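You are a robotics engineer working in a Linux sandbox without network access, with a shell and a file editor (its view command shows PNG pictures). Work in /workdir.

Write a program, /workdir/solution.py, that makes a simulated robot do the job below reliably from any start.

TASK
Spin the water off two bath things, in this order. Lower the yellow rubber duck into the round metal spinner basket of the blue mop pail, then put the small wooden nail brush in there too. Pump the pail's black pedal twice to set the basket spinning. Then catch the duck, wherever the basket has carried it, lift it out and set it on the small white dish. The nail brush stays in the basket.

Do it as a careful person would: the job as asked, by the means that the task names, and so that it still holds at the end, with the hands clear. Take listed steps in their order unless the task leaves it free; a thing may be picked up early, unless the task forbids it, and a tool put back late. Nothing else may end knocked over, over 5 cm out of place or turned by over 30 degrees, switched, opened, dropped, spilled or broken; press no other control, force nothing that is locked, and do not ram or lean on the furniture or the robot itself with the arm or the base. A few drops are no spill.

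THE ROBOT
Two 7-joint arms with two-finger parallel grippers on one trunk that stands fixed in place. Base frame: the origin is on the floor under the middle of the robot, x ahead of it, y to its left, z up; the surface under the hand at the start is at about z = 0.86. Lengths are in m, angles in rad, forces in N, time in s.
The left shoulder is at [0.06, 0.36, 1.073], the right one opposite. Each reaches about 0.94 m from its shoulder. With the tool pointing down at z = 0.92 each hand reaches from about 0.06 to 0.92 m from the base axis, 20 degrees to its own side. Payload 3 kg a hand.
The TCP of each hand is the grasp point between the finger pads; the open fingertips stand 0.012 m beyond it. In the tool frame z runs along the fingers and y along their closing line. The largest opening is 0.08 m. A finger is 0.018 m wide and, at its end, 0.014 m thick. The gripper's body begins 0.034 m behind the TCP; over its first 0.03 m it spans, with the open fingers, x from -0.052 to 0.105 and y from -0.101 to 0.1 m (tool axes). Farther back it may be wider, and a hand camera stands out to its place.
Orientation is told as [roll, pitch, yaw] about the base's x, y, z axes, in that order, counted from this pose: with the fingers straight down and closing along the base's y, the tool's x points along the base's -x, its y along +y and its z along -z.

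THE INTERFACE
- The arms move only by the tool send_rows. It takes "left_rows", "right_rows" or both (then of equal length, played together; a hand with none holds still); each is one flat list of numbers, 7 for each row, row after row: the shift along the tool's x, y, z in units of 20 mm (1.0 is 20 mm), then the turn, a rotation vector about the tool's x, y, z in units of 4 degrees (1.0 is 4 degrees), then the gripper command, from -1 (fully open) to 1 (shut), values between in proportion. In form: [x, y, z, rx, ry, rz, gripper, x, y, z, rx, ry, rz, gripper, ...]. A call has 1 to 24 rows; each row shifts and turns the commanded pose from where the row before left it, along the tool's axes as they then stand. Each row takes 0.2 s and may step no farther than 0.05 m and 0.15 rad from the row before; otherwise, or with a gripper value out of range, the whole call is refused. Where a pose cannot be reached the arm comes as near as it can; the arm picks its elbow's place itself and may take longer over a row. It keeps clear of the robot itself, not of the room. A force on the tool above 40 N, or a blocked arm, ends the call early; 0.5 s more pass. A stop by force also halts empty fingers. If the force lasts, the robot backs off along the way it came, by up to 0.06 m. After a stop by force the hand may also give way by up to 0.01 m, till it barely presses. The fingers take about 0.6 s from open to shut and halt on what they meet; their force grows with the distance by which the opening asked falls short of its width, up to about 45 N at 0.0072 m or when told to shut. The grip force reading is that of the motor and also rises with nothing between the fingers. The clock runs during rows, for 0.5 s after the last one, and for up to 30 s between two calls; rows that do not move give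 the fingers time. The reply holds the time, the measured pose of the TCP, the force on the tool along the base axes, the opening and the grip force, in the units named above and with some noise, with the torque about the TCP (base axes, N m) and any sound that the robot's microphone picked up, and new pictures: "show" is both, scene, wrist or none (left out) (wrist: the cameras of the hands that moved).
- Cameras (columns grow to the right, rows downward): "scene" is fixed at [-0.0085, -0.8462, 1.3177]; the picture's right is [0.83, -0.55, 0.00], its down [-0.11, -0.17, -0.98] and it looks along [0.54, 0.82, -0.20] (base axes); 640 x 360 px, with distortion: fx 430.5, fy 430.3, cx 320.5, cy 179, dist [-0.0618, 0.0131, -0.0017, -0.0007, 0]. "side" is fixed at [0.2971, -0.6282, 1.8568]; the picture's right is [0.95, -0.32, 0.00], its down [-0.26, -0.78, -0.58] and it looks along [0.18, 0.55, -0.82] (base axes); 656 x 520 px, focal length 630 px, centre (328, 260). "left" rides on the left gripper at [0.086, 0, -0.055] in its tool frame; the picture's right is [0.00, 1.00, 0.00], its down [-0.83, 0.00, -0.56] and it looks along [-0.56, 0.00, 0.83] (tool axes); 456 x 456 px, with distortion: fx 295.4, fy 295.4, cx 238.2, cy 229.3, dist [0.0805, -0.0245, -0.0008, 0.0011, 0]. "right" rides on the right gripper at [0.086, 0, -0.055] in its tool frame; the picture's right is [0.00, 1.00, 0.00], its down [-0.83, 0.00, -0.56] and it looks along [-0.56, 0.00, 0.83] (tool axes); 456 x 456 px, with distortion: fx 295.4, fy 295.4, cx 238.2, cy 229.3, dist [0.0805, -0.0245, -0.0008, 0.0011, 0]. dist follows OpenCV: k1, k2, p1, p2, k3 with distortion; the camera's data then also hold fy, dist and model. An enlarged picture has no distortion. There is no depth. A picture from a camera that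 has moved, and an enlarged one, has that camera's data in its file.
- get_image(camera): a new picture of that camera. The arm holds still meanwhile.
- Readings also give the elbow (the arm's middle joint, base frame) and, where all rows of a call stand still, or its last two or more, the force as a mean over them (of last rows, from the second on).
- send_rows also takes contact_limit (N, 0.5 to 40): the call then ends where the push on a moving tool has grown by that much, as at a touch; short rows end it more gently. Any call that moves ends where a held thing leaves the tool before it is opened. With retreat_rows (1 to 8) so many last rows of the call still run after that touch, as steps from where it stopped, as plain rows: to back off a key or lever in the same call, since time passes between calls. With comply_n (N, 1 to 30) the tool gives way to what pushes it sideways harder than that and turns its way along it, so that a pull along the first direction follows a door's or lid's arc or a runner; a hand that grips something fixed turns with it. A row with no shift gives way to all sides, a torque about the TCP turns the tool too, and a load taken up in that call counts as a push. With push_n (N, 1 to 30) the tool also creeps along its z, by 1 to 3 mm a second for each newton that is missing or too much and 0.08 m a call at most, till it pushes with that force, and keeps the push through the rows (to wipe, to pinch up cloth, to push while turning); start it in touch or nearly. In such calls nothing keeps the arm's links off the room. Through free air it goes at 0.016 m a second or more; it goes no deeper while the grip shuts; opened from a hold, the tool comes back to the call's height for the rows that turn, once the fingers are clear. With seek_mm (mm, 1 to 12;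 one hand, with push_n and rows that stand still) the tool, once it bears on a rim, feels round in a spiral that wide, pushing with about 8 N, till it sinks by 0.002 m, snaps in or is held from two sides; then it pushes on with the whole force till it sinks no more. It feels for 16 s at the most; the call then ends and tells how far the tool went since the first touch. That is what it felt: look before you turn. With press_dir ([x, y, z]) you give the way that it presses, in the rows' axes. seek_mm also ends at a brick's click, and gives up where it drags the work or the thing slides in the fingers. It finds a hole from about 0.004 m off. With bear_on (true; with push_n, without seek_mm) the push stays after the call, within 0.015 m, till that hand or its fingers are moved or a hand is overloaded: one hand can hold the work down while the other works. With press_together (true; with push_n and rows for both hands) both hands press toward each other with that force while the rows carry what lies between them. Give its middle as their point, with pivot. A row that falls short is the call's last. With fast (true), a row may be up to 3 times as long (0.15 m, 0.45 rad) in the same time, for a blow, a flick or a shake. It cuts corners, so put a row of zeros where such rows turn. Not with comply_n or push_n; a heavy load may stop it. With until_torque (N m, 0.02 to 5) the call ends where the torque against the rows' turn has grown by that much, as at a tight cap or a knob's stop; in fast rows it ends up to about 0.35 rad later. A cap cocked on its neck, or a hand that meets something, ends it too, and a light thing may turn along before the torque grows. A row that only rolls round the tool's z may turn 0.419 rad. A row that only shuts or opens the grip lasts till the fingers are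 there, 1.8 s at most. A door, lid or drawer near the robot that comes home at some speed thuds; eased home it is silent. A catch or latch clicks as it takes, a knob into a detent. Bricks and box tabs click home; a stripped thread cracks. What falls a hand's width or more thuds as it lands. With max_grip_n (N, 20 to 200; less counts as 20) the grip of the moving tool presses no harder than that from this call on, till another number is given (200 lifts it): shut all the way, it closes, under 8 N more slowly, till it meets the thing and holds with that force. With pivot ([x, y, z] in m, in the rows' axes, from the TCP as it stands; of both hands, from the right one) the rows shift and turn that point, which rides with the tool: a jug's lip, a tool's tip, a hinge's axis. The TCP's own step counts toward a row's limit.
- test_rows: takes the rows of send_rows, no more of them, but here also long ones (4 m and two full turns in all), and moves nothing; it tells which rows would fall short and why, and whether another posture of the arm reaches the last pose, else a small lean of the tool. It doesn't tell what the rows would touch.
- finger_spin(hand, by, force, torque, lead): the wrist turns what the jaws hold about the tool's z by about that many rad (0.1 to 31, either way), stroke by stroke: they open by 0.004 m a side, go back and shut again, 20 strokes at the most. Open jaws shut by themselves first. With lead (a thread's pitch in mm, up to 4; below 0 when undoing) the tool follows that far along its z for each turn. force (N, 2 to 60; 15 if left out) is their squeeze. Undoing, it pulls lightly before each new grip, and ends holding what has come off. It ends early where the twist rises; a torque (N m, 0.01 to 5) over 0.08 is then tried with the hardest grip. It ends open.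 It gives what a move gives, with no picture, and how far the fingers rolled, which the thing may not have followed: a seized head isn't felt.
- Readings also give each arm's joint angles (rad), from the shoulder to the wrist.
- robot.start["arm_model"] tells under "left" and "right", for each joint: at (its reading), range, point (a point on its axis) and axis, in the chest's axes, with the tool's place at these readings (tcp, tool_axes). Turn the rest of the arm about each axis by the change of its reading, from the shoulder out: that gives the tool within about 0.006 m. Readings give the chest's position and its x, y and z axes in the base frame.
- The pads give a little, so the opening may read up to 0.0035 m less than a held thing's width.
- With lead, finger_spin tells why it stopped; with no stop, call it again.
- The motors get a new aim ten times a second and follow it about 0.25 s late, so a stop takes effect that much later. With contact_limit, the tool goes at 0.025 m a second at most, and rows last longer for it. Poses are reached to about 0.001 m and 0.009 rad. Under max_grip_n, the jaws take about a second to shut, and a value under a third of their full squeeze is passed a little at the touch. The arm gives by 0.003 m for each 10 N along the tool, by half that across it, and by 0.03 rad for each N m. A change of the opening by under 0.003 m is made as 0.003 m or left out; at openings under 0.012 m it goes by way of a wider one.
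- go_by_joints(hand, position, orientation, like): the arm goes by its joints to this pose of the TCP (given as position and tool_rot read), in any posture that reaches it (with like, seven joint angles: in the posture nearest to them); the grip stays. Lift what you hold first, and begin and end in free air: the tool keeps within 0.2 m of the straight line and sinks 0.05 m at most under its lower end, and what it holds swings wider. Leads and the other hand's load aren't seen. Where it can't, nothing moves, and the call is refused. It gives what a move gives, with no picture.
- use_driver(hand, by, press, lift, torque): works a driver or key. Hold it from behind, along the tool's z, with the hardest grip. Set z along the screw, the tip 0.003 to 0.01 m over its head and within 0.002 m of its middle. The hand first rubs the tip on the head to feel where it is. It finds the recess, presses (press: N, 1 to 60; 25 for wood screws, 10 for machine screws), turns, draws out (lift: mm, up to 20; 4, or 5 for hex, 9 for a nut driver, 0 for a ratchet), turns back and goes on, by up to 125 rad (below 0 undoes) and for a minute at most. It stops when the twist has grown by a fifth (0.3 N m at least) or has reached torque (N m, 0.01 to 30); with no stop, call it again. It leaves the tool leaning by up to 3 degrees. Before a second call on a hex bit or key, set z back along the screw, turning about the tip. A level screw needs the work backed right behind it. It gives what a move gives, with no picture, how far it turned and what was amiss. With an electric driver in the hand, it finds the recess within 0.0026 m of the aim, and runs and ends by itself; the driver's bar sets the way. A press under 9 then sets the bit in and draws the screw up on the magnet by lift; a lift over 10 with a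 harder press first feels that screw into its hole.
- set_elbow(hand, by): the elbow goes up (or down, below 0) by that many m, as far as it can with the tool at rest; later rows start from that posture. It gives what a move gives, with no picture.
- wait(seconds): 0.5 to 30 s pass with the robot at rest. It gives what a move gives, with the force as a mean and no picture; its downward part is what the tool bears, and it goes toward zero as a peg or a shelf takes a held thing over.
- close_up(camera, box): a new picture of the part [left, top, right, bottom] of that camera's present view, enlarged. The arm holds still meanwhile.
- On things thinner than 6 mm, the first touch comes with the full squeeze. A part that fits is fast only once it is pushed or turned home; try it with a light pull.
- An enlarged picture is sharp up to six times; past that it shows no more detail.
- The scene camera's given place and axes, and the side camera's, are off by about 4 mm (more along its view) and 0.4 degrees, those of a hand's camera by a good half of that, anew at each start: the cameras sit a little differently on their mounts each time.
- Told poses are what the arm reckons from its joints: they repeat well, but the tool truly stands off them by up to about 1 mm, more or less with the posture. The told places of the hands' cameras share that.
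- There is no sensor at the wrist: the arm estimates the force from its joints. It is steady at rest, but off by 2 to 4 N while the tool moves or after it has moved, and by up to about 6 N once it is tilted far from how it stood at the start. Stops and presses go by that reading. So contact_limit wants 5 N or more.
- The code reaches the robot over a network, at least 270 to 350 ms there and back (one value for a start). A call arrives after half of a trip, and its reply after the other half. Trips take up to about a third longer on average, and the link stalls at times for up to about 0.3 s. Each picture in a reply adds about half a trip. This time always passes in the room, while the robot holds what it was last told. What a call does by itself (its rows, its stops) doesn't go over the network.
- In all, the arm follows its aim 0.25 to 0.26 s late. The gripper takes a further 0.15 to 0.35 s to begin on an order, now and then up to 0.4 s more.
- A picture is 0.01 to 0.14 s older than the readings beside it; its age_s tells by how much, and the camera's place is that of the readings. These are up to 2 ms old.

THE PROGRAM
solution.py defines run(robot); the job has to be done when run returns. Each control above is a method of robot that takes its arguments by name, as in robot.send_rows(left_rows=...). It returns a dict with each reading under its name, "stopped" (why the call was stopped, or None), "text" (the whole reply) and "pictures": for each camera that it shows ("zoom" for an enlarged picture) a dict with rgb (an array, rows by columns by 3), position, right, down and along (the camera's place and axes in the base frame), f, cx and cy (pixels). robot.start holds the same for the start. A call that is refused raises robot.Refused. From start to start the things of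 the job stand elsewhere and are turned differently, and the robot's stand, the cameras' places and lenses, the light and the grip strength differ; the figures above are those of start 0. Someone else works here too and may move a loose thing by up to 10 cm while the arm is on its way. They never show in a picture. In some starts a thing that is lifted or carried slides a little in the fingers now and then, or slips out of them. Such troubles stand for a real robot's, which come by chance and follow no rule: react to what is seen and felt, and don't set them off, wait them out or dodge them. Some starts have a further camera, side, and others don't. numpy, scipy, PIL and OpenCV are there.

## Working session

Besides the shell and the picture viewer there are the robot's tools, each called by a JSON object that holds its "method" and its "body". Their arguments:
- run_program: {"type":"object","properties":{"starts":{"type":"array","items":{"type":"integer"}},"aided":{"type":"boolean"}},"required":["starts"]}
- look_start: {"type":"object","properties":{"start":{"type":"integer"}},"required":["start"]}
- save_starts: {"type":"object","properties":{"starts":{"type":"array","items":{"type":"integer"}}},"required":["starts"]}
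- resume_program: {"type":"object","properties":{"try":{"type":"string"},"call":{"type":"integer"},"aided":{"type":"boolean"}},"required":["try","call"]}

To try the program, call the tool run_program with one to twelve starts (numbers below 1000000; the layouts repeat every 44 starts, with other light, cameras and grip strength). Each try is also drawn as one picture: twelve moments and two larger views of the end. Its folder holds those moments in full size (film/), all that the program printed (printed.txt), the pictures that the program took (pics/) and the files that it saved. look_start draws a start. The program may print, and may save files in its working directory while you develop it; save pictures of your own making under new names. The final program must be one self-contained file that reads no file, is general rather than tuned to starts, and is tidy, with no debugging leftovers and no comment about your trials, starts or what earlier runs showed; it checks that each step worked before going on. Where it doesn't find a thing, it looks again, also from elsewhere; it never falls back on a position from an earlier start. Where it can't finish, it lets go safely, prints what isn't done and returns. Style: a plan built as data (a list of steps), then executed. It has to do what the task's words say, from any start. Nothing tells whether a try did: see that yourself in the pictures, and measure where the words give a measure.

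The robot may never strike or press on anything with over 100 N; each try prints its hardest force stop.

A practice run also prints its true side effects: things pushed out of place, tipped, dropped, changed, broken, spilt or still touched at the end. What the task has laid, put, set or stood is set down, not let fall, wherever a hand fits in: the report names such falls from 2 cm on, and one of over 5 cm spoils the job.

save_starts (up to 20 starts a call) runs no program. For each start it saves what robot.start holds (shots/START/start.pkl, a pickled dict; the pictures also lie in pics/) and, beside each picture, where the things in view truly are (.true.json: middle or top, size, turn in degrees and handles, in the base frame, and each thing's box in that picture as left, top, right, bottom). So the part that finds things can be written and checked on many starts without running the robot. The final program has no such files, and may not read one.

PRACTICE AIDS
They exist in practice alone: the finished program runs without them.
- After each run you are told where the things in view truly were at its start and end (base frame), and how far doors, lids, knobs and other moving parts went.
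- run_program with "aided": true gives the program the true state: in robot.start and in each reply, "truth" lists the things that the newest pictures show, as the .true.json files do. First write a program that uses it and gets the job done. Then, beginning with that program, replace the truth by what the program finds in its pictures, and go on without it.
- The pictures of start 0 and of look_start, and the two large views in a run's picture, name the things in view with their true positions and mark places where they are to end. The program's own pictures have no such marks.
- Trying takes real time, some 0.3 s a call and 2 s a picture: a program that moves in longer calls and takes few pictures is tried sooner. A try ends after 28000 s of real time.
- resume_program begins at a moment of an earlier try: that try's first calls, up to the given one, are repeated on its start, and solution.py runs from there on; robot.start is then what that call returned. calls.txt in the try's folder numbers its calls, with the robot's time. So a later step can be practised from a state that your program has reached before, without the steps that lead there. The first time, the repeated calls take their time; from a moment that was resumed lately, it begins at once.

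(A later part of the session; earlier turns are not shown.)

```bash
cd /workdir && cat t54.py && cat lg.sh && cat dbg.py && cat lie_tail.py && cat t50.py && cat t16.py && ls runs | tail -20
```

```text
from t52 import *
np.set_printoptions(precision=3,suppress=True,linewidth=150)
def gaps(c,pail):
    spoke,h=apart(c,pail),c[...,2];share=ramp(h,COUNTER,PAIL_RIM-0.0035)
    return np.hypot(spoke-np.interp(share,[0,1],[PAIL_FOOT,PAIL_RADIUS])+0.0035,np.maximum(h-PAIL_RIM+0.0035,0))-0.0035-FOREARM[:,2]
for run,pail in(('037_start16',(0.43,-0.1,0)),('035_start1',(0.535,-0.2,0)),('037_start1',(0.535,-0.205,0))):
    L=open(f'runs/{run}/log.txt').read().split('\n');lean={l[:11]:l.split('up to')[1] for l in L if 'leant' in l};seen=set()
    for l in L:
        m=re.search(r'(off|swivel \S+) (left|right).*\[((?:[-\d.]+, ){6}[-\d.]+)\]',l)
        if not m or l[:11] in seen:continue
        seen.add(l[:11]);side=m[2];q=np.array(eval(m[3]));tool,p,ax=fk(d['arm_model'][side],q);a,o=A[side]
        hinge=ax[5]*np.sign(ax[5]@a.forearm(tool)[2]);back=-ax[4]*np.sign(ax[4]@(p[4]-p[3]))
        true=gaps(p[4]+back*FOREARM[:,:1]+a.sign*hinge*FOREARM[:,1:2],np.array(pail))
        new=gaps(a.bulk(tool,np.array(0.05))[0][-7:],np.array(pail));ol=gaps(o.bulk(tool,np.array(0.05))[0][-7:],np.array(pail))
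        if true.min()<0.04 or l[:11] in lean:print(run,l[:11],lean.get(l[:11],'  -  '),'q5 %.2f q6 %.2f'%(q[4],q[5]),'true',true,'new %.3f old %.3f'%(new.min(),ol.min()))
#!/bin/bash
# short log of a run
cut -c1-${W:-175} runs/$1/log.txt | grep -v "TEXT.*out of reach\|search\|mount\|swivel\| look \|transfer\|lower to\|track \|NOTE pail\| pedal \| off \|in hand\|fingers (0.0[1-9]"


# ======== debug tail
import time as _time, functools as _ft
_T={'t':0.0,'truth':{},'calls':0}
_NAMES={'duck':('rubber duck','yaw'),'brush':('nail brush','yaw'),'dish':('tablet dish','yaw'),'pail':('mop spinner basket','top'),'pedal':('mop pail pedal','pivot'),'spin':('mop spinner basket','now')}
_print=print
def _log(*a):
    with open('log.txt','a') as f:_print(*a,file=f)
def print(*a):
    _log(*a)
    if not a[0].startswith('done'):_print(*[x[:70] for x in a])
def _p(*a): _log('%6.1f #%d'%(_T['t'],_T['calls']),*a)
def _take(rep):
    if 't' in rep:_T['t']=rep['t']
    tr=rep.get('truth')
    if tr:
        tr=tr['things'] if isinstance(tr,dict) else tr
        for k,(n,f) in _NAMES.items():
            for x in tr:
                if x['name']==n and f in x:_T['truth'][k]=x
def _err(shape,pose):
    if pose is None:return 'none'
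    name=[k for k,v in SHAPES.items() if v is shape][0]
    o=origin(pose);yaw=np.degrees(bearing(axis(pose,0)))
    s='%s (%.3f %.3f %.3f) yaw %.0f up %.2f'%(name,*o,yaw,pose[2,2])
    x=_T['truth'].get(name)
    if x:
        if name=='pedal':s+=' ERR yaw %.1f'%np.degrees(wrap(np.radians(yaw)-bearing(np.array(x['axis']))+np.pi/2))
        else:
            c=np.array(x['top' if name=='pail' else 'centre'])
            me=placed(pose,np.array([[0,0,0.0375 if name=='duck' else 0]]))[0]
            s+=' ERR %.1f %.1f'%tuple((me-c)[:2]*1e3)
            if name in GRIPS:
                m=360 if name=='duck' else 180
                s+=' %.1f yaw %.0f tilt %s'%((me-c)[2]*1e3,(yaw-x['yaw']+m/2)%m-m/2,x['tilt'])
    return s
def _wrap(cls,name,after):
    f=getattr(cls,name)
    @_ft.wraps(f)
    def g(self,*a,**k):
        t0=_time.process_time();r=f(self,*a,**k);after(self,a,k,r,_time.process_time()-t0);return r
    setattr(cls,name,g)
def _desc(c):
    if c is None or c.arm is None:return 'None'
    a=c.arm
    return '%s c%.1f (%.3f %.3f %.3f) head %.0f lean %.2f span %.2f tw %.1f op %.3f'%(a.side,c.cost,*origin(c.tool),np.degrees(bearing(-axis(c.tool,0))),np.arccos(min(1,-c.tool[2,2])),a.span(c.tool),a.twist(c.tool),c.opening)
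_wrap(Scene,'search',lambda s,a,k,r,dt:_p(' search %.2f'%r.score,_err(SHAPES[a[0]],r.pose),'%d views %.1fs'%(len(a[1]),dt)))
_wrap(Scene,'track',lambda s,a,k,r,dt:_p(' track %.2f'%r.score,_err(SHAPES[a[0]],r.pose)))
_wrap(Scene,'track_in_hand',lambda s,a,k,r,dt:_p(' in hand %.2f'%r.score,_err(SHAPES[a[0]],r.pose),'held',origin(np.linalg.inv(a[1])@r.pose).round(4)))
_wrap(Scene,'search_pedal',lambda s,a,k,r,dt:_p(' pedal %.2f'%r.score,_err(PEDAL,r.pose)))
_wrap(Scene,'note',lambda s,a,k,r,dt:_p('NOTE',_err(SHAPES[a[0]],a[1]),'score %.2f'%s.contrast(SHAPES[a[0]],a[1],[v for _,v in _T['job'].fresh[-2:]])[0],'edge %.0f %.3f'%(np.degrees(bearing(s.counter.inward)),s.counter.depth(s.spot('pail')))))
_wrap(Planner,'outlook',lambda s,a,k,r,dt:_p(' look',a[0].round(2),_desc(r)))
_wrap(Planner,'next_move',lambda s,a,k,r,dt:_p('MOVE',a,_desc(r[0]),'aside',r[1] and r[1].side,'held',origin(r[0].held).round(3),'%.1fs'%dt))
_wrap(Planner,'pedal_press',lambda s,a,k,r,dt:_p('PRESS',_desc(r)))
_wrap(Job,'choose_setting',lambda s,a,k,r,dt:_p(' setting',_desc(r),'aside',s.onward and s.onward.side,'thing',(origin(r.thing)-s.scene.spot(a[0])).round(3)))
def _legs(s,a,k,r,dt):
    _p(' haul',' '.join('%d:d%.2f,r%.2f,z%.2f'%(len(l),s.scene.counter.depth(origin(l[-1])),apart(origin(l[-1]),s.scene.spot('pail')),origin(l[-1])[2]) for l in r),'%.1fs'%dt)
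_wrap(Planner,'haul',_legs)
_wrap(Job,'lower',lambda s,a,k,r,dt:_p(' lower to %.3f left %.4f'%(a[1],origin(s.arm.pose)[2]-origin(a[0])[2]-a[1])))
_wrap(Planner,'transfer',lambda s,a,k,r,dt:_p('  transfer',a[:2],[x.side for x in a[2:]],'%.1f'%r[0],_desc(r[1]),'>',_desc(r[2])))
_wrap(Camera,'calibrate',lambda s,a,k,r,dt:_p('  mount',(origin(s.mount)*1e3).round(1),(Rotation.from_matrix(s.mount[:3,:3]).as_rotvec()*1e3).round(1),len(s.matches),sum(len(m[1]) for m in s.matches),'%.1fs'%dt) if s.matches else 0)
_wrap(Arm,'set_fingers',lambda s,a,k,r,dt:_p(' fingers',a,s.width,s.reply[s.side+'_grip_force']))
class _Robot:
    def __init__(s,r):s._r=r;s.start=r.start;s.Refused=r.Refused;_take(r.start)
    def __getattr__(s,n):
        f=getattr(s._r,n)
        def g(**k):
            _T['calls']+=1;r=f(**k);_take(r)
            if r.get('stopped'):_p('  STOP',r['stopped'][:110])
            for l in r['text'].split('\n'):
                if l and not l.startswith(('taken','stops so','t:','left_','right_','chest','left joints allow','right joints allow','stopped')):_p('  TEXT',l[:200])
            return r
        return g
_follow=Arm.follow
def _f(self,poses,**k):
    r=_follow(self,poses,**k)
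    if len(poses):
        e=np.linalg.inv(poses[-1])@self.pose;a=Rotation.from_matrix(e[:3,:3]).magnitude()
        if length(origin(e))>0.003 or a>0.02:_p('  off',self.side,((origin(self.pose)-origin(poses[-1]))*1e3).round(1),'%.3f'%a,'span %.3f tw %.2f'%(self.span(poses[-1]),self.twist(poses[-1])),self.reply[self.side+'_joint angles'],self.reply[self.side+'_contact_force'])
        w=self.forearm(self.pose)[0];sp=length(w-self.shoulder);ch=unit(w-self.shoulder);el=np.array(self.reply[self.side+'_elbow'])-self.shoulder
        ac=unit(np.cross(ch,UP));sw=np.degrees(np.arctan2(el@ac,el@np.cross(ac,ch)))
        if abs(sw)>35 or (origin(self.pose)[2]<1.12 and abs(sw)>18):_p('  swivel %.0f'%sw,self.side,self.reply[self.side+'_joint angles'],self.reply[self.side+'_contact_force'])
    return r
Arm.follow=_f
_init=Job.__init__
def _i(self,robot):_T['job']=self;_init(self,robot)
Job.__init__=_i
_run=run
def run(robot):
    _run(_Robot(robot))
    _p('END cpu %.0f'%_time.process_time(),'spin',_T['truth'].get('spin',{}).get('now'))

# ======== lying duck experiment
def _lay(job,rng):
    sc,pl=job.scene,job.planner
    assert not job.load
    job.find('duck');p=sc.poses['duck']
    best=None
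    T,O,C,_=duck_grips(p);m=(abs((axis(T,1)@p[:3,:3])[:,0])>0.98)&(T[:,2,0]<-0.5)&(C<2)
    for g in [Choice(c,a,t,o,p) for a in job.arms for t,o,c in zip(T[m],O[m],C[m]+a.strain(T[m])+pl.crowding(a,T[m],O[m],'duck')) if c<np.inf]:
        h=g.held;cl=axis(g.tool,1)@p[:3,:3];
        if abs(cl[0])>0.98 and axis(g.tool,0)[2]<-0.4 and (best is None or g.cost<best.cost):best=g
    job.pick('duck',best);arm=job.arm
    import dataclasses
    H=hanging;fake=dataclasses.replace(DUCK,rests=DUCK.rests[1:3],tilt=0.3)
    globals()['hanging']=lambda sh,h,f:H(fake,h,f)
    try:job.onward=arm;job.set_down('pail')
    finally:globals()['hanging']=H
    pl.relays.clear()
    job.find('duck')
    if _T['truth']['duck']['tilt']>80 and rng.random()<0.8:
        p=sc.poses['duck'];h=placed(p,np.array([[0.012,0,0.062]]))[0]
        T=moved_to(tool_pose(HEADINGS),h+0.02*UP);c=job.arm.strain(T)+pl.crowding(job.arm,T,0.0,'duck');t=T[c.argmin()]
        job.arm.opening=0.0;job.arm.travel(pl.overhead(t));job.arm.move(pl.column(job.arm,t,0.25,0.03));job.arm.follow([t],contact_limit=6);job.arm.follow([shift(-0.008*UP)@t],contact_limit=6);job.rise();job.fresh=[]
    job.find('duck');_print('now tilt',_T['truth']['duck']['tilt'],'est %.0f'%np.degrees(np.arccos(min(1,sc.poses['duck'][2,2]))))
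def _up(job):
    if job.load:return False
    job.find('duck');_print(' tilt',_T['truth']['duck']['tilt'],'est %.0f'%np.degrees(np.arccos(min(1,job.scene.poses['duck'][2,2]))));return job.scene.poses['duck'][2,2]>0.7
def run(robot):
    robot=_Robot(robot);job=Job(robot);rng=np.random.default_rng(int(robot.start['left_position'][0]*1e4))
    perform(job,PLAN[0])
    for k in range(4):
        try:
            _lay(job,rng)
            perform(job,Step('right',_up,lambda j:j.carry('duck','dish')))
        except (Setback,Failure,IndexError,AttributeError) as e:_print('X',repr(e));job.recover()
    job.withdraw()
import sys,time
from t16 import *
for s in [int(x) for x in sys.argv[1:]]:
  for k in range(3):
    job,t=setup(s);sc,pl=job.scene,job.planner;rng=np.random.default_rng(s*7+k)
    inb=k==2
    c=sc.spot('pail')+ring(0.035,0,50)[rng.integers(50)] if inb else sc.spot('duck')
    sc.note('duck',DUCK.resting(*DUCK.rests[1+rng.integers(2)],rng.uniform(0,6.3),c,BASKET_FLOOR if inb else COUNTER))
    place='dish' if k else 'pail';out=''
    for i in range(5):
        t0=time.time()
        try:g,aside=pl.next_move('duck',place)
        except Setback as e:out+=' FAIL';break
        st=pl.setting(g,'duck',0.054,place,aside)
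        out+=f' [{"aside " if aside else ""}{desc(g)} > {desc(st)} tilt {np.degrees(np.arccos(st.thing[2,2])):.0f} {time.time()-t0:.0f}s]'
        sc.note('duck',DUCK.settled(st.thing,sc.floor_under(DUCK,DUCK.centre(st.thing))))
        if aside:pl.relays.append(('duck',place))
        elif place=='pail' or sc.poses['duck'][2,2]>0.7:break
    print(s,k,out,flush=True)
import sys,time,os,lib
from sol import *
class R:pass
def tpose(name,t):
    k={'pail':'basket'}.get(name,name);x=t[k]
    if name=='pail':return shift(np.array(x['top'])*FLAT+UP*COUNTER)
    if name=='pedal':return shift(np.array(t['basket']['top'])*FLAT+UP*COUNTER)@turn(UP,bearing(np.array(x['axis']))-np.pi/2)
    p=shift(np.array(x['centre'])*FLAT+UP*(COUNTER+SHAPES[name].rests[0][1]))@turn(UP,np.radians(x['yaw']))
    return p
def desc(c):
    a=c.arm;lean=np.arccos(min(1,-c.tool[2,2]))
    return f"{a.side[0]} c{c.cost:4.1f} lean{lean:4.2f} sp{a.span(c.tool):.2f} tw{a.twist(c.tool):4.1f}"
def setup(s):
    d,t=lib.load(s)
    r=R();r.start=d;job=Job(r);sc=job.scene
    for n in SHAPES:sc.note(n,tpose(n,t))
    c=sc.counter;c.inward=np.array(t['pedal']['axis'],float);c.edge=sc.spot('pail')@c.inward-0.14
    c.revise=lambda:None;dd=c.depth(c.cells);c.levels[:]=np.where((dd>0)&(dd<0.31),0,9);c.field=None;c.clean=c.levels==0
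    return job,t
def carry(job,name,place):
    sc,pl=job.scene,job.planner;out=''
    for i in range(4):
        t0=time.time()
        try:g,aside=pl.next_move(name,place)
        except Setback as e:return out+f' FAIL {e}'
        held=np.linalg.inv(g.tool)@g.thing
        st=pl.setting(g,name,0.054,place,aside)
        a=g.arm;a.pose=pl.above(g.tool,0.025);a.width=0.04;t1=time.time();legs=pl.haul(a,st.tool,name,held)
        def rows(l):
            l=np.array(l);return len(l)
        hs='legs '+'/'.join('%d%s'%(len(l),'H' if max(origin(np.array(l))[:,2])>1.1 else '') for l in legs)
        for l in legs:
            l=np.array(l)
            if origin(l)[:,2].max()>1.1:hs+=' '+' '.join('d%.2f r%.2f z%.2f'%(sc.counter.depth(origin(p)),apart(origin(p),sc.spot('pail')),origin(p)[2]) for p in (l[0],l[-1]) if not sc.in_pail(origin(p)))
        out+=' {%s %.1fs}'%(hs,time.time()-t1)
        skew=np.degrees(wrap(2*(bearing(axis(g.tool,0))-bearing(axis(sc.poses[name],0))))/2)
        out+=f' [{"aside " if aside else ""}{desc(g)} sk{skew:3.0f} > {desc(st)} {time.time()-t0:.1f}s]'
        th=st.thing;fl=sc.floor_under(SHAPES[name],origin(th))
        sc.note(name,shift(origin(th)*FLAT+UP*(fl+SHAPES[name].rests[0][1]))@turn(UP,bearing(axis(th,0))))
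        if aside:pl.relays.append((name,place))
        if not aside:
            if place=='pail':
                v=sc.spot('pail')-origin(th);lv,pc=hanging(SHAPES[name],held,BASKET_FLOOR)
                out+=f" r{apart(origin(th),sc.spot('pail')):.3f} f{np.degrees(wrap(bearing(axis(th,0))-bearing(v))):.0f} fall{origin(th)[2]-origin(sc.poses[name])[2]:.3f}"
            return out
    return out+' LOOP'
if __name__=='__main__':
  for s in [int(x) for x in sys.argv[1:]]:
    job,t=setup(s);sc=job.scene
    print(s,'duck ',carry(job,'duck','pail'))
    print(s,'brush',carry(job,'brush','pail'))
    if os.environ.get('SHORT'):continue
    try:print(s,'pedal',desc(job.planner.pedal_press()))
    except Setback as e:print(s,'pedal FAIL',e)
    c=shift(sc.spot('pail'));rot=c@turn(UP,s*1.7)@np.linalg.inv(c)
    for n in GRIPS:sc.poses[n]=rot@sc.poses[n]
    print(s,'out  ',carry(job,'duck','dish'),flush=True)
032_start68
032_start70
032_start74
032_start75
033_start76
033_start77
033_start78
033_start80
033_start83
033_start85
033_start86
033_start87
034_start1
034_start24
035_start1
035_start24
036_start1
036_start16
037_start1
037_start16
```

```bash
cd /workdir && python3 t54.py 2>&1 | head -60; grep -h "leant" runs/*/log.txt | wc -l; grep -l "leant" runs/*/log.txt | tr '\n' ' '; cat t52.py; W=200 ./lg.sh 037_start16 | sed -n 1,200p | cut -c1-190 | head -120
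```

```text
037_start16  154.9 #39    -   q5 -0.23 q6 0.89 true [0.031 0.069 0.069 0.062 0.055 0.097 0.145] new 0.039 old 0.039
037_start16  198.8 #49    -   q5 -0.52 q6 0.73 true [0.022 0.049 0.044 0.041 0.049 0.094 0.135] new 0.039 old 0.038
037_start16  261.9 #67   142 N q5 -1.12 q6 0.46 true [0.164 0.159 0.119 0.068 0.018 0.013 0.032] new 0.006 old 0.028
037_start16  271.5 #70   106 N q5 -1.29 q6 0.54 true [0.156 0.148 0.104 0.051 0.007 0.01  0.033] new 0.013 old 0.035
037_start16  280.8 #73   32 N q5 -1.41 q6 0.58 true [ 0.151  0.139  0.093  0.038 -0.002  0.008  0.033] new 0.018 old 0.039
037_start16  291.0 #76   210 N q5 -1.50 q6 0.63 true [0.149 0.138 0.089 0.032 0.003 0.019 0.042] new 0.029 old 0.051
037_start16  300.9 #79   140 N q5 -1.55 q6 0.68 true [ 0.138  0.126  0.076  0.018 -0.01   0.013  0.04 ] new 0.024 old 0.050
037_start16  309.9 #82   51 N q5 -1.64 q6 0.70 true [ 0.136  0.12   0.07   0.011 -0.019  0.007  0.036] new 0.019 old 0.047
037_start16  319.0 #85   26 N q5 -1.70 q6 0.74 true [ 0.13   0.113  0.061  0.001 -0.026  0.006  0.037] new 0.017 old 0.049
037_start16  326.2 #87   10 N q5 -1.69 q6 0.93 true [ 0.004 -0.023 -0.036 -0.003  0.054  0.117  0.169] new -0.019 old 0.017
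037_start16  331.9 #89   8 N q5 -1.70 q6 0.92 true [ 0.002 -0.025 -0.038 -0.005  0.052  0.116  0.168] new -0.033 old 0.016
037_start16  334.2 #90   40 N q5 -1.73 q6 0.78 true [ 0.127  0.11   0.058 -0.003 -0.027  0.008  0.038] new 0.018 old 0.052
037_start16  341.2 #92   40 N q5 -1.70 q6 0.94 true [ 0.004 -0.024 -0.037 -0.003  0.054  0.116  0.168] new -0.020 old 0.016
037_start16  346.9 #94   6 N q5 -1.71 q6 0.94 true [ 0.003 -0.024 -0.039 -0.007  0.05   0.113  0.165] new -0.032 old 0.017
037_start16  349.2 #95   119 N q5 -1.78 q6 0.81 true [ 0.122  0.105  0.051 -0.01  -0.029  0.011  0.041] new 0.018 old 0.053
037_start16  351.7 #96   18 N q5 -1.48 q6 0.99 true [0.202 0.174 0.134 0.099 0.097 0.108 0.109] new 0.137 old 0.152
035_start1   96.6 #21   99 N q5 -1.77 q6 0.02 true [-0.017 -0.039 -0.037 -0.002  0.053  0.121  0.18 ] new 0.033 old 0.056
037_start1  219.4 #52   5 N q5 -0.54 q6 0.16 true [-0.001  0.045  0.047  0.043  0.038  0.087  0.144] new 0.061 old 0.029
037_start1  221.3 #53    -   q5 -0.55 q6 0.15 true [-0.     0.045  0.048  0.043  0.038  0.088  0.145] new 0.062 old 0.030
28
runs/026_start29/log.txt runs/028_start35/log.txt runs/035_start1/log.txt runs/037_start1/log.txt runs/037_start16/log.txt import glob,re,lib,sol_old as old
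from sol import *
class R:pass
def fk(m,q):
    T=np.eye(4);pts=[];axs=[]
    for p,a,q0,qi in zip(m['point'],m['axis'],m['at'],q):
        p=np.array(p)+UP*1.073;pts.append(placed(T,p[None])[0]);axs.append(T[:3,:3]@a)
        T=T@shift(p)@turn(unit(np.array(a,float)),qi-q0)@shift(-p)
    tool=shift(np.array(m['tcp'])+UP*1.073);tool[:3,:3]=np.array(m['tool_axes']).T
    return T@tool,np.array(pts),np.array(axs)
d,t=lib.load(16);r=R();r.start=d
A={s:(Arm(r,s),old.Arm(r,s)) for s in('left','right')}
if __name__=='__main__':
  rows=[]
  for f in sorted(glob.glob('runs/0[23]*/log.txt')):
    for l in open(f):
        m=re.search(r'(off|swivel \S+) (left|right).*\[((?:[-\d.]+, ){6}[-\d.]+)\]',l)
        if not m:continue
        q=np.array(eval(m[3]));tool,p,ax=fk(d['arm_model'][m[2]],q);a,o=A[m[2]]
        ch=unit(p[4]-p[1]);ac=unit(np.cross(ch,UP));el=p[3]-p[1];sw=np.arctan2(el@ac,el@np.cross(ac,ch))
        w,b,h=a.forearm(tool);mid=np.mean(d['arm_model'][m[2]]['range'][6])
        rows.append([abs(sw),np.arccos(min(1,-tool[2,2])),q[5],length(w-p[4]),length(o.wrist(tool)[0]-p[4]),np.arccos(min(1,abs(h@ax[5]))),np.arccos(min(1,abs(ac@ax[5]))),abs(wrap(a.twist(tool)+(q[6]-mid))),abs(wrap(o.twist(tool)+(q[6]-mid))),abs(wrap(a.twist(tool)-(q[6]-mid))),abs(wrap(o.twist(tool)-(q[6]-mid)))])
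  rows=np.array(rows);np.set_printoptions(precision=3,suppress=True,linewidth=150)
  print('sw lean q6 | wrist new old | hinge new old | twist new old (+) (-)')
  for s0,s1 in((0,.15),(.15,.5),(.5,3)):
    for l0,l1 in((0,.2),(.2,.5),(.5,2)):
        m=(rows[:,0]>=s0)&(rows[:,0]<s1)&(rows[:,1]>=l0)&(rows[:,1]<l1)
        if m.sum():print('%3d'%m.sum(),rows[m].mean(0))
  35.6 #8 NOTE brush (0.405 0.105 0.877) yaw -32 up 1.00 ERR 1.5 0.6 0.0 yaw 0 tilt 0 score 0.80 edge 0 0.161
  44.6 #10 NOTE dish (0.477 0.434 0.860) yaw -1 up 1.00 ERR 0.3 -0.3 score 0.56 edge 0 0.151
  58.0 #12 NOTE duck (0.459 0.214 0.860) yaw 121 up 1.00 ERR 0.5 -0.0 -0.5 yaw 1 tilt 0 score 0.62 edge 0 0.151
 105.7 #22  fingers (0.0,) 0.0473 17.5
 107.8 #23  setting right c2.1 (0.420 0.205 0.905) head -165 lean 0.75 span 0.50 tw 1.3 op 0.063 aside right thing [0.037 0.338 0.03 ]
 107.8 #23  haul 25:d0.14,r0.31,z0.95 0.0s
 115.4 #25  setting right c1.8 (0.421 0.205 0.906) head -165 lean 0.75 span 0.50 tw 1.3 op 0.063 aside right thing [0.037 0.338 0.03 ]
 115.4 #25  haul 2:d0.14,r0.31,z0.95 0.0s
 142.1 #35 NOTE duck (0.463 0.235 0.894) yaw -77 up 0.00 ERR -0.3 -0.6 0.0 yaw -0 tilt 90 score 0.71 edge 0 0.151
 154.9 #39   STOP stopped in row 1 (right hand): the force on the tool changed by as much as was asked; the commanded pose now l
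 164.4 #42 NOTE duck (0.450 0.243 0.904) yaw -72 up -0.46 ERR -0.3 -1.2 0.7 yaw 1 tilt 119 score 0.57 edge 0 0.151
 164.4 #42 NOTE duck (0.450 0.243 0.904) yaw -72 up -0.46 ERR -0.3 -1.2 0.7 yaw 1 tilt 119 score 0.57 edge 0 0.151
 164.4 #42 MOVE ('duck', 'dish') right c1.8 (0.410 0.209 0.883) head -147 lean 0.60 span 0.49 tw 1.7 op 0.077 aside left held [ 0.055 -0.006  0.012] 2.3s
 190.3 #46   TEXT the right forearm leant on something, up to 18 N
 193.9 #47   TEXT the right forearm leant on something, up to 7 N
 193.9 #47  fingers (0.0,) 0.0475 18.3
 196.0 #48   TEXT the right forearm leant on something, up to 7 N
 196.0 #48  setting right c20.8 (0.419 0.239 0.898) head -165 lean 0.21 span 0.57 tw 1.6 op 0.064 aside left thing [-0.007 -0.171  0.035]
 196.0 #48  haul 6:d0.14,r0.34,z0.94 0.0s
 198.8 #49  setting right c20.8 (0.419 0.270 0.898) head -165 lean 0.21 span 0.60 tw 1.6 op 0.064 aside left thing [-0.007 -0.142  0.035]
 198.8 #49  haul 2:d0.14,r0.37,z0.94 0.0s
 226.7 #59 NOTE duck (0.474 0.289 0.894) yaw -85 up 0.00 ERR -0.4 -0.5 0.0 yaw 0 tilt 90 score 0.68 edge 0 0.151
 226.7 #59 MOVE ('duck', 'dish') right c1.4 (0.421 0.264 0.897) head 20 lean 0.60 span 0.56 tw -1.7 op 0.077 aside None held [-0.046  0.005  0.036] 0.4s
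 250.9 #64  fingers (0.0,) 0.0462 18.0
 253.0 #65  setting right c2.8 (0.462 0.445 0.921) head -120 lean 0.93 span 0.69 tw 1.8 op 0.062 aside None thing [-0.002  0.     0.005]
 253.0 #65  haul 32:d0.18,r0.55,z0.97 0.0s
 261.9 #67   STOP stopped in row 9 (right hand): the arm was blocked; the commanded pose is now the measured one
 261.9 #67   TEXT the right forearm leant on something, up to 142 N
right: stopped in row 9 (right hand): the arm was blocked; the commanded pose is now the measured one; trying again
 264.4 #68  setting right c2.5 (0.462 0.445 0.921) head -120 lean 0.93 span 0.69 tw 1.8 op 0.062 aside None thing [-0.002  0.     0.005]
 264.4 #68  haul 18:d0.17,r0.27,z0.97 7:d0.18,r0.55,z0.97 0.0s
 271.5 #70   STOP stopped in row 8 (right hand): the arm was blocked (forearm on something outside); the commanded pose is now t
 271.5 #70   TEXT the right forearm leant on something, up to 106 N
right: stopped in row 8 (right hand): the arm was blocked (forearm on something outside); the commanded pose is now the measured one; trying again
 273.9 #71   TEXT the right forearm leant on something, up to 11 N
 273.9 #71  setting right c2.5 (0.462 0.445 0.921) head -120 lean 0.93 span 0.69 tw 1.8 op 0.062 aside None thing [-0.002  0.     0.005]
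 273.9 #71  haul 17:d0.17,r0.27,z0.97 7:d0.18,r0.55,z0.97 0.0s
 280.8 #73   STOP stopped in row 8 (right hand): the force on the tool passed its limit at 40 N (the readings are from after the
 280.8 #73   TEXT the right forearm leant on something, up to 32 N
right: stopped in row 8 (right hand): the force on the tool passed its limit at 40 N (the readings are from after the stop); the commanded pose is now the measured one; trying again
 283.2 #74  setting right c2.5 (0.462 0.445 0.921) head -120 lean 0.93 span 0.69 tw 1.8 op 0.062 aside None thing [-0.002  0.     0.005]
 283.2 #74  haul 17:d0.17,r0.27,z0.97 7:d0.18,r0.55,z0.97 0.0s
 291.0 #76   STOP stopped in row 8 (right hand): the arm was blocked (forearm on something outside); the commanded pose is now t
 291.0 #76   TEXT the right forearm leant on something, up to 210 N
 291.0 #76   TEXT hardest press of base, trunk or arm so far: 177 N
right: stopped in row 8 (right hand): the arm was blocked (forearm on something outside); the commanded pose is now the measured one; trying again
 293.4 #77   TEXT hardest press of base, trunk or arm so far: 177 N
 293.4 #77  setting right c2.5 (0.462 0.445 0.921) head -120 lean 0.93 span 0.69 tw 1.8 op 0.062 aside None thing [-0.002  0.     0.005]
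 293.4 #77  haul 17:d0.17,r0.27,z0.97 7:d0.18,r0.55,z0.97 0.1s
 297.8 #78   TEXT hardest press of base, trunk or arm so far: 177 N
 300.9 #79   STOP stopped in row 8 (right hand): the arm was blocked (forearm on something outside); the commanded pose is now t
 300.9 #79   TEXT the right forearm leant on something, up to 140 N
 300.9 #79   TEXT hardest press of base, trunk or arm so far: 177 N
right: stopped in row 8 (right hand): the arm was blocked (forearm on something outside); the commanded pose is now the measured one; trying again
 303.2 #80   TEXT hardest press of base, trunk or arm so far: 177 N
 303.2 #80  setting right c2.5 (0.462 0.445 0.921) head -120 lean 0.93 span 0.69 tw 1.8 op 0.062 aside None thing [-0.002  0.     0.005]
 303.2 #80  haul 17:d0.17,r0.27,z0.97 7:d0.18,r0.55,z0.97 0.1s
 307.6 #81   TEXT the right forearm leant on something, up to 5 N
 307.6 #81   TEXT hardest press of base, trunk or arm so far: 177 N
 309.9 #82   STOP stopped in row 8 (right hand): the arm was blocked (forearm on something outside); the commanded pose is now t
 309.9 #82   TEXT the right forearm leant on something, up to 51 N
 309.9 #82   TEXT hardest press of base, trunk or arm so far: 177 N
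right: stopped in row 8 (right hand): the arm was blocked (forearm on something outside); the commanded pose is now the measured one; trying again
 312.3 #83   TEXT hardest press of base, trunk or arm so far: 177 N
 312.3 #83  setting right c2.5 (0.462 0.445 0.921) head -120 lean 0.93 span 0.69 tw 1.8 op 0.062 aside None thing [-0.002  0.     0.005]
 312.3 #83  haul 17:d0.17,r0.27,z0.97 7:d0.18,r0.55,z0.97 0.0s
 316.7 #84   TEXT hardest press of base, trunk or arm so far: 177 N
 319.0 #85   STOP stopped in row 8 (right hand): the force on the tool passed its limit at 40 N (the readings are from after the
 319.0 #85   TEXT the right forearm leant on something, up to 26 N
 319.0 #85   TEXT hardest press of base, trunk or arm so far: 177 N
right: stopped in row 8 (right hand): the force on the tool passed its limit at 40 N (the readings are from after the stop); the commanded pose is now the measured one; trying again
 321.5 #86   TEXT hardest press of base, trunk or arm so far: 177 N
 321.5 #86  setting right c2.5 (0.462 0.445 0.921) head -120 lean 0.93 span 0.69 tw 1.8 op 0.062 aside None thing [-0.002  0.     0.005]
 321.5 #86  haul 17:d0.17,r0.27,z0.97 7:d0.18,r0.55,z0.97 0.0s
 326.2 #87   STOP stopped in row 17 (right hand): the arm was blocked; the commanded pose is now the measured one
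 326.2 #87   TEXT the right forearm leant on something, up to 10 N
 326.2 #87   TEXT hardest press of base, trunk or arm so far: 177 N
right: stopped in row 17 (right hand): the arm was blocked; the commanded pose is now the measured one; trying again
 328.5 #88   TEXT hardest press of base, trunk or arm so far: 177 N
 328.5 #88  setting right c2.5 (0.462 0.445 0.921) head -120 lean 0.93 span 0.69 tw 1.8 op 0.062 aside None thing [-0.002  0.     0.005]
 328.5 #88  haul 12:d0.17,r0.27,z0.97 7:d0.18,r0.55,z0.97 0.0s
 331.9 #89   TEXT the right forearm leant on something, up to 8 N
 331.9 #89   TEXT hardest press of base, trunk or arm so far: 177 N
 334.2 #90   STOP stopped in row 8 (right hand): the force on the tool passed its limit at 40 N (the readings are from after the
 334.2 #90   TEXT the right forearm leant on something, up to 40 N
 334.2 #90   TEXT hardest press of base, trunk or arm so far: 177 N
right: stopped in row 8 (right hand): the force on the tool passed its limit at 40 N (the readings are from after the stop); the commanded pose is now the measured one; trying again
 336.7 #91   TEXT hardest press of base, trunk or arm so far: 177 N
 336.7 #91  setting right c2.5 (0.462 0.445 0.921) head -120 lean 0.93 span 0.69 tw 1.8 op 0.062 aside None thing [-0.002  0.     0.005]
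 336.7 #91  haul 16:d0.17,r0.27,z0.97 7:d0.18,r0.55,z0.97 0.0s
 341.2 #92   STOP stopped in row 16 (right hand): the arm was blocked; the commanded pose is now the measured one
 341.2 #92   TEXT the right forearm leant on something, up to 40 N
 341.2 #92   TEXT hardest press of base, trunk or arm so far: 177 N
right: stopped in row 16 (right hand): the arm was blocked; the commanded pose is now the measured one; trying again
 343.6 #93   TEXT hardest press of base, trunk or arm so far: 177 N
 343.6 #93  setting right c2.5 (0.462 0.445 0.921) head -120 lean 0.93 span 0.69 tw 1.8 op 0.062 aside None thing [-0.002  0.     0.005]
 343.6 #93  haul 12:d0.17,r0.27,z0.97 7:d0.18,r0.55,z0.97 0.0s
 346.9 #94   TEXT the right forearm leant on something, up to 6 N
 346.9 #94   TEXT hardest press of base, trunk or arm so far: 177 N
 349.2 #95   STOP stopped in row 7 (right hand): the arm was blocked (forearm on something outside); the commanded pose is now t
 349.2 #95   TEXT the right forearm leant on something, up to 119 N
 349.2 #95   TEXT hardest press of base, trunk or arm so far: 177 N
right: stopped in row 7 (right hand): the arm was blocked (forearm on something outside); the commanded pose is now the measured one; trying again
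 351.7 #96   TEXT the right forearm leant on something, up to 18 N
 351.7 #96   TEXT hardest press of base, trunk or arm so far: 177 N
```

```bash
cd /workdir && grep -h " setting \|MOVE" runs/02[5-9]*/log.txt runs/03[0-3]*/log.txt | grep -o "lean [0-9.]* span [0-9.]*" | awk '{printf "%.1f\n",$2}' | sort | uniq -c; grep -H " setting \|MOVE" runs/02[5-9]*/log.txt runs/03[0-3]*/log.txt | grep "lean 0.[6-9]" | cut -c1-190; grep -H -B6 "leant" runs/026_start29/log.txt runs/028_start35/log.txt | cut -c1-230
```

```text
    173 0.0
    154 0.1
      6 0.2
     92 0.3
      4 0.4
     54 0.5
     11 0.6
      3 0.7
runs/028_start19/log.txt: 282.8 #75 MOVE ('duck', 'dish') right c16.3 (0.647 -0.133 1.035) head 34 lean 0.63 span 0.51 tw -0.3 op 0.058 aside None held [ 0.033 -0.014  0.046] 2.4s
runs/028_start3/log.txt: 156.1 #36 MOVE ('duck', 'pail') left c4.3 (0.890 0.079 0.917) head 34 lean 0.63 span 0.68 tw 1.6 op 0.071 aside left held [0.036 0.026 0.038] 3.1s
runs/028_start3/log.txt: 183.6 #42  setting left c0.9 (0.724 0.141 0.917) head 30 lean 0.63 span 0.51 tw 1.5 op 0.057 aside left thing [-0.018  0.29   0.   ]
runs/029_start48/log.txt:  70.6 #15 MOVE ('duck', 'pail') left c1.0 (0.732 0.163 0.917) head -45 lean 0.60 span 0.52 tw 0.1 op 0.077 aside left held [0.023 0.017 0.053] 5.1s
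runs/029_start48/log.txt: 101.8 #21  setting left c0.8 (0.692 0.251 0.917) head -30 lean 0.60 span 0.46 tw 0.3 op 0.063 aside left thing [0.031 0.309 0.   ]
runs/029_start48/log.txt: 104.3 #22  setting left c0.7 (0.692 0.251 0.917) head -30 lean 0.60 span 0.46 tw 0.3 op 0.063 aside left thing [0.03  0.309 0.   ]
runs/029_start49/log.txt:  77.7 #19 MOVE ('duck', 'pail') left c0.7 (0.801 0.160 0.917) head 167 lean 0.60 span 0.58 tw -2.3 op 0.071 aside None held [-0.017 -0.     0.057] 3.2s
runs/030_start49/log.txt:  78.2 #19 MOVE ('duck', 'pail') left c0.7 (0.801 0.160 0.917) head 170 lean 0.60 span 0.58 tw -2.2 op 0.071 aside None held [-0.017  0.     0.057] 3.9s
runs/030_start49/log.txt: 275.8 #76 MOVE ('duck', 'dish') left c2.9 (0.749 -0.068 1.034) head -156 lean 0.62 span 0.70 tw -1.2 op 0.076 aside None held [-0.021 -0.006  0.056] 2.4s
runs/030_start49/log.txt: 323.3 #86  setting left c1.1 (0.719 0.507 0.920) head 180 lean 0.66 span 0.48 tw -2.3 op 0.057 aside None thing [0.001 0.001 0.004]
runs/030_start49/log.txt: 332.4 #88  setting left c0.9 (0.719 0.508 0.921) head 180 lean 0.66 span 0.48 tw -2.3 op 0.057 aside None thing [0.    0.001 0.004]
runs/032_start75/log.txt: 341.1 #89  setting left c1.1 (0.728 0.500 0.930) head -135 lean 0.66 span 0.49 tw -1.8 op 0.062 aside None thing [0.001 0.001 0.005]
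runs/033_start86/log.txt: 192.7 #45  setting left c9.8 (0.761 -0.126 1.047) head 180 lean 0.60 span 0.69 tw -1.6 op 0.054 aside None thing [0.02  0.039 0.155]
runs/033_start86/log.txt: 204.3 #48  setting left c9.6 (0.761 -0.137 1.047) head 180 lean 0.60 span 0.70 tw -1.6 op 0.054 aside None thing [0.02  0.029 0.156]
runs/026_start29/log.txt- 127.7 #30   transfer ('duck', 'pail') [] 2.3 left c0.2 (0.455 0.658 0.917) head 30 lean 0.15 span 0.44 tw 0.7 op 0.071 > left c2.0 (0.597 0.409 1.039) head -0 lean 0.30 span 0.55 tw 0.7 op 0.054
runs/026_start29/log.txt- 127.7 #30   transfer ('duck', 'pail') ['right'] 3.7 None > None
runs/026_start29/log.txt- 127.7 #30 MOVE ('duck', 'pail') left c1.5 (0.533 0.605 0.917) head -15 lean 0.45 span 0.38 tw -0.1 op 0.077 aside left held [ 0.034 -0.014  0.047] 1.8s
runs/026_start29/log.txt- 136.3 #32   TEXT left hand out of reach, approached as far as the arm can: row 1
runs/026_start29/log.txt- 145.5 #33  lower to 0.070 left -0.0002
runs/026_start29/log.txt- 145.5 #33  track 0.53 duck (0.520 0.594 0.860) yaw 27 up 1.00 ERR 0.5 -0.3 -0.5 yaw -1 tilt 0
runs/026_start29/log.txt: 149.6 #34   TEXT the left forearm leant on something, up to 9 N
runs/026_start29/log.txt- 149.6 #34  lower to 0.000 left 0.0014
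runs/026_start29/log.txt- 149.6 #34  track 0.54 duck (0.520 0.594 0.860) yaw 27 up 1.00 ERR 1.0 0.4 -0.5 yaw -1 tilt 0
runs/026_start29/log.txt: 153.4 #35   TEXT the left forearm leant on something, up to 19 N
runs/026_start29/log.txt- 153.4 #35  fingers (0.0,) 0.0462 17.5
runs/026_start29/log.txt: 155.5 #36   TEXT the left forearm leant on something, up to 14 N
--
runs/028_start35/log.txt-  85.4 #17  look [0.48 0.1  0.86] left c0.5 (0.453 0.085 1.190) head 30 lean 0.12 span 0.52 tw 2.0 op 0.080
runs/028_start35/log.txt-  89.0 #18   mount [2.5 1.5 2.5] [-1.2  4.2 -0.6] 3 1619 0.0s
runs/028_start35/log.txt-  95.0 #20   TEXT left hand out of reach, approached as far as the arm can: row 1
runs/028_start35/log.txt- 104.2 #21  lower to 0.070 left 0.0002
runs/028_start35/log.txt- 104.2 #21  track 0.43 duck (0.553 0.060 0.860) yaw -55 up 1.00 ERR 0.6 -0.5 -0.5 yaw -1 tilt 0
runs/028_start35/log.txt- 108.4 #22   STOP stopped in row 4 (left hand): the arm was blocked; the commanded pose is now the measured one
runs/028_start35/log.txt: 108.4 #22   TEXT the left forearm leant on something, up to 27 N
```

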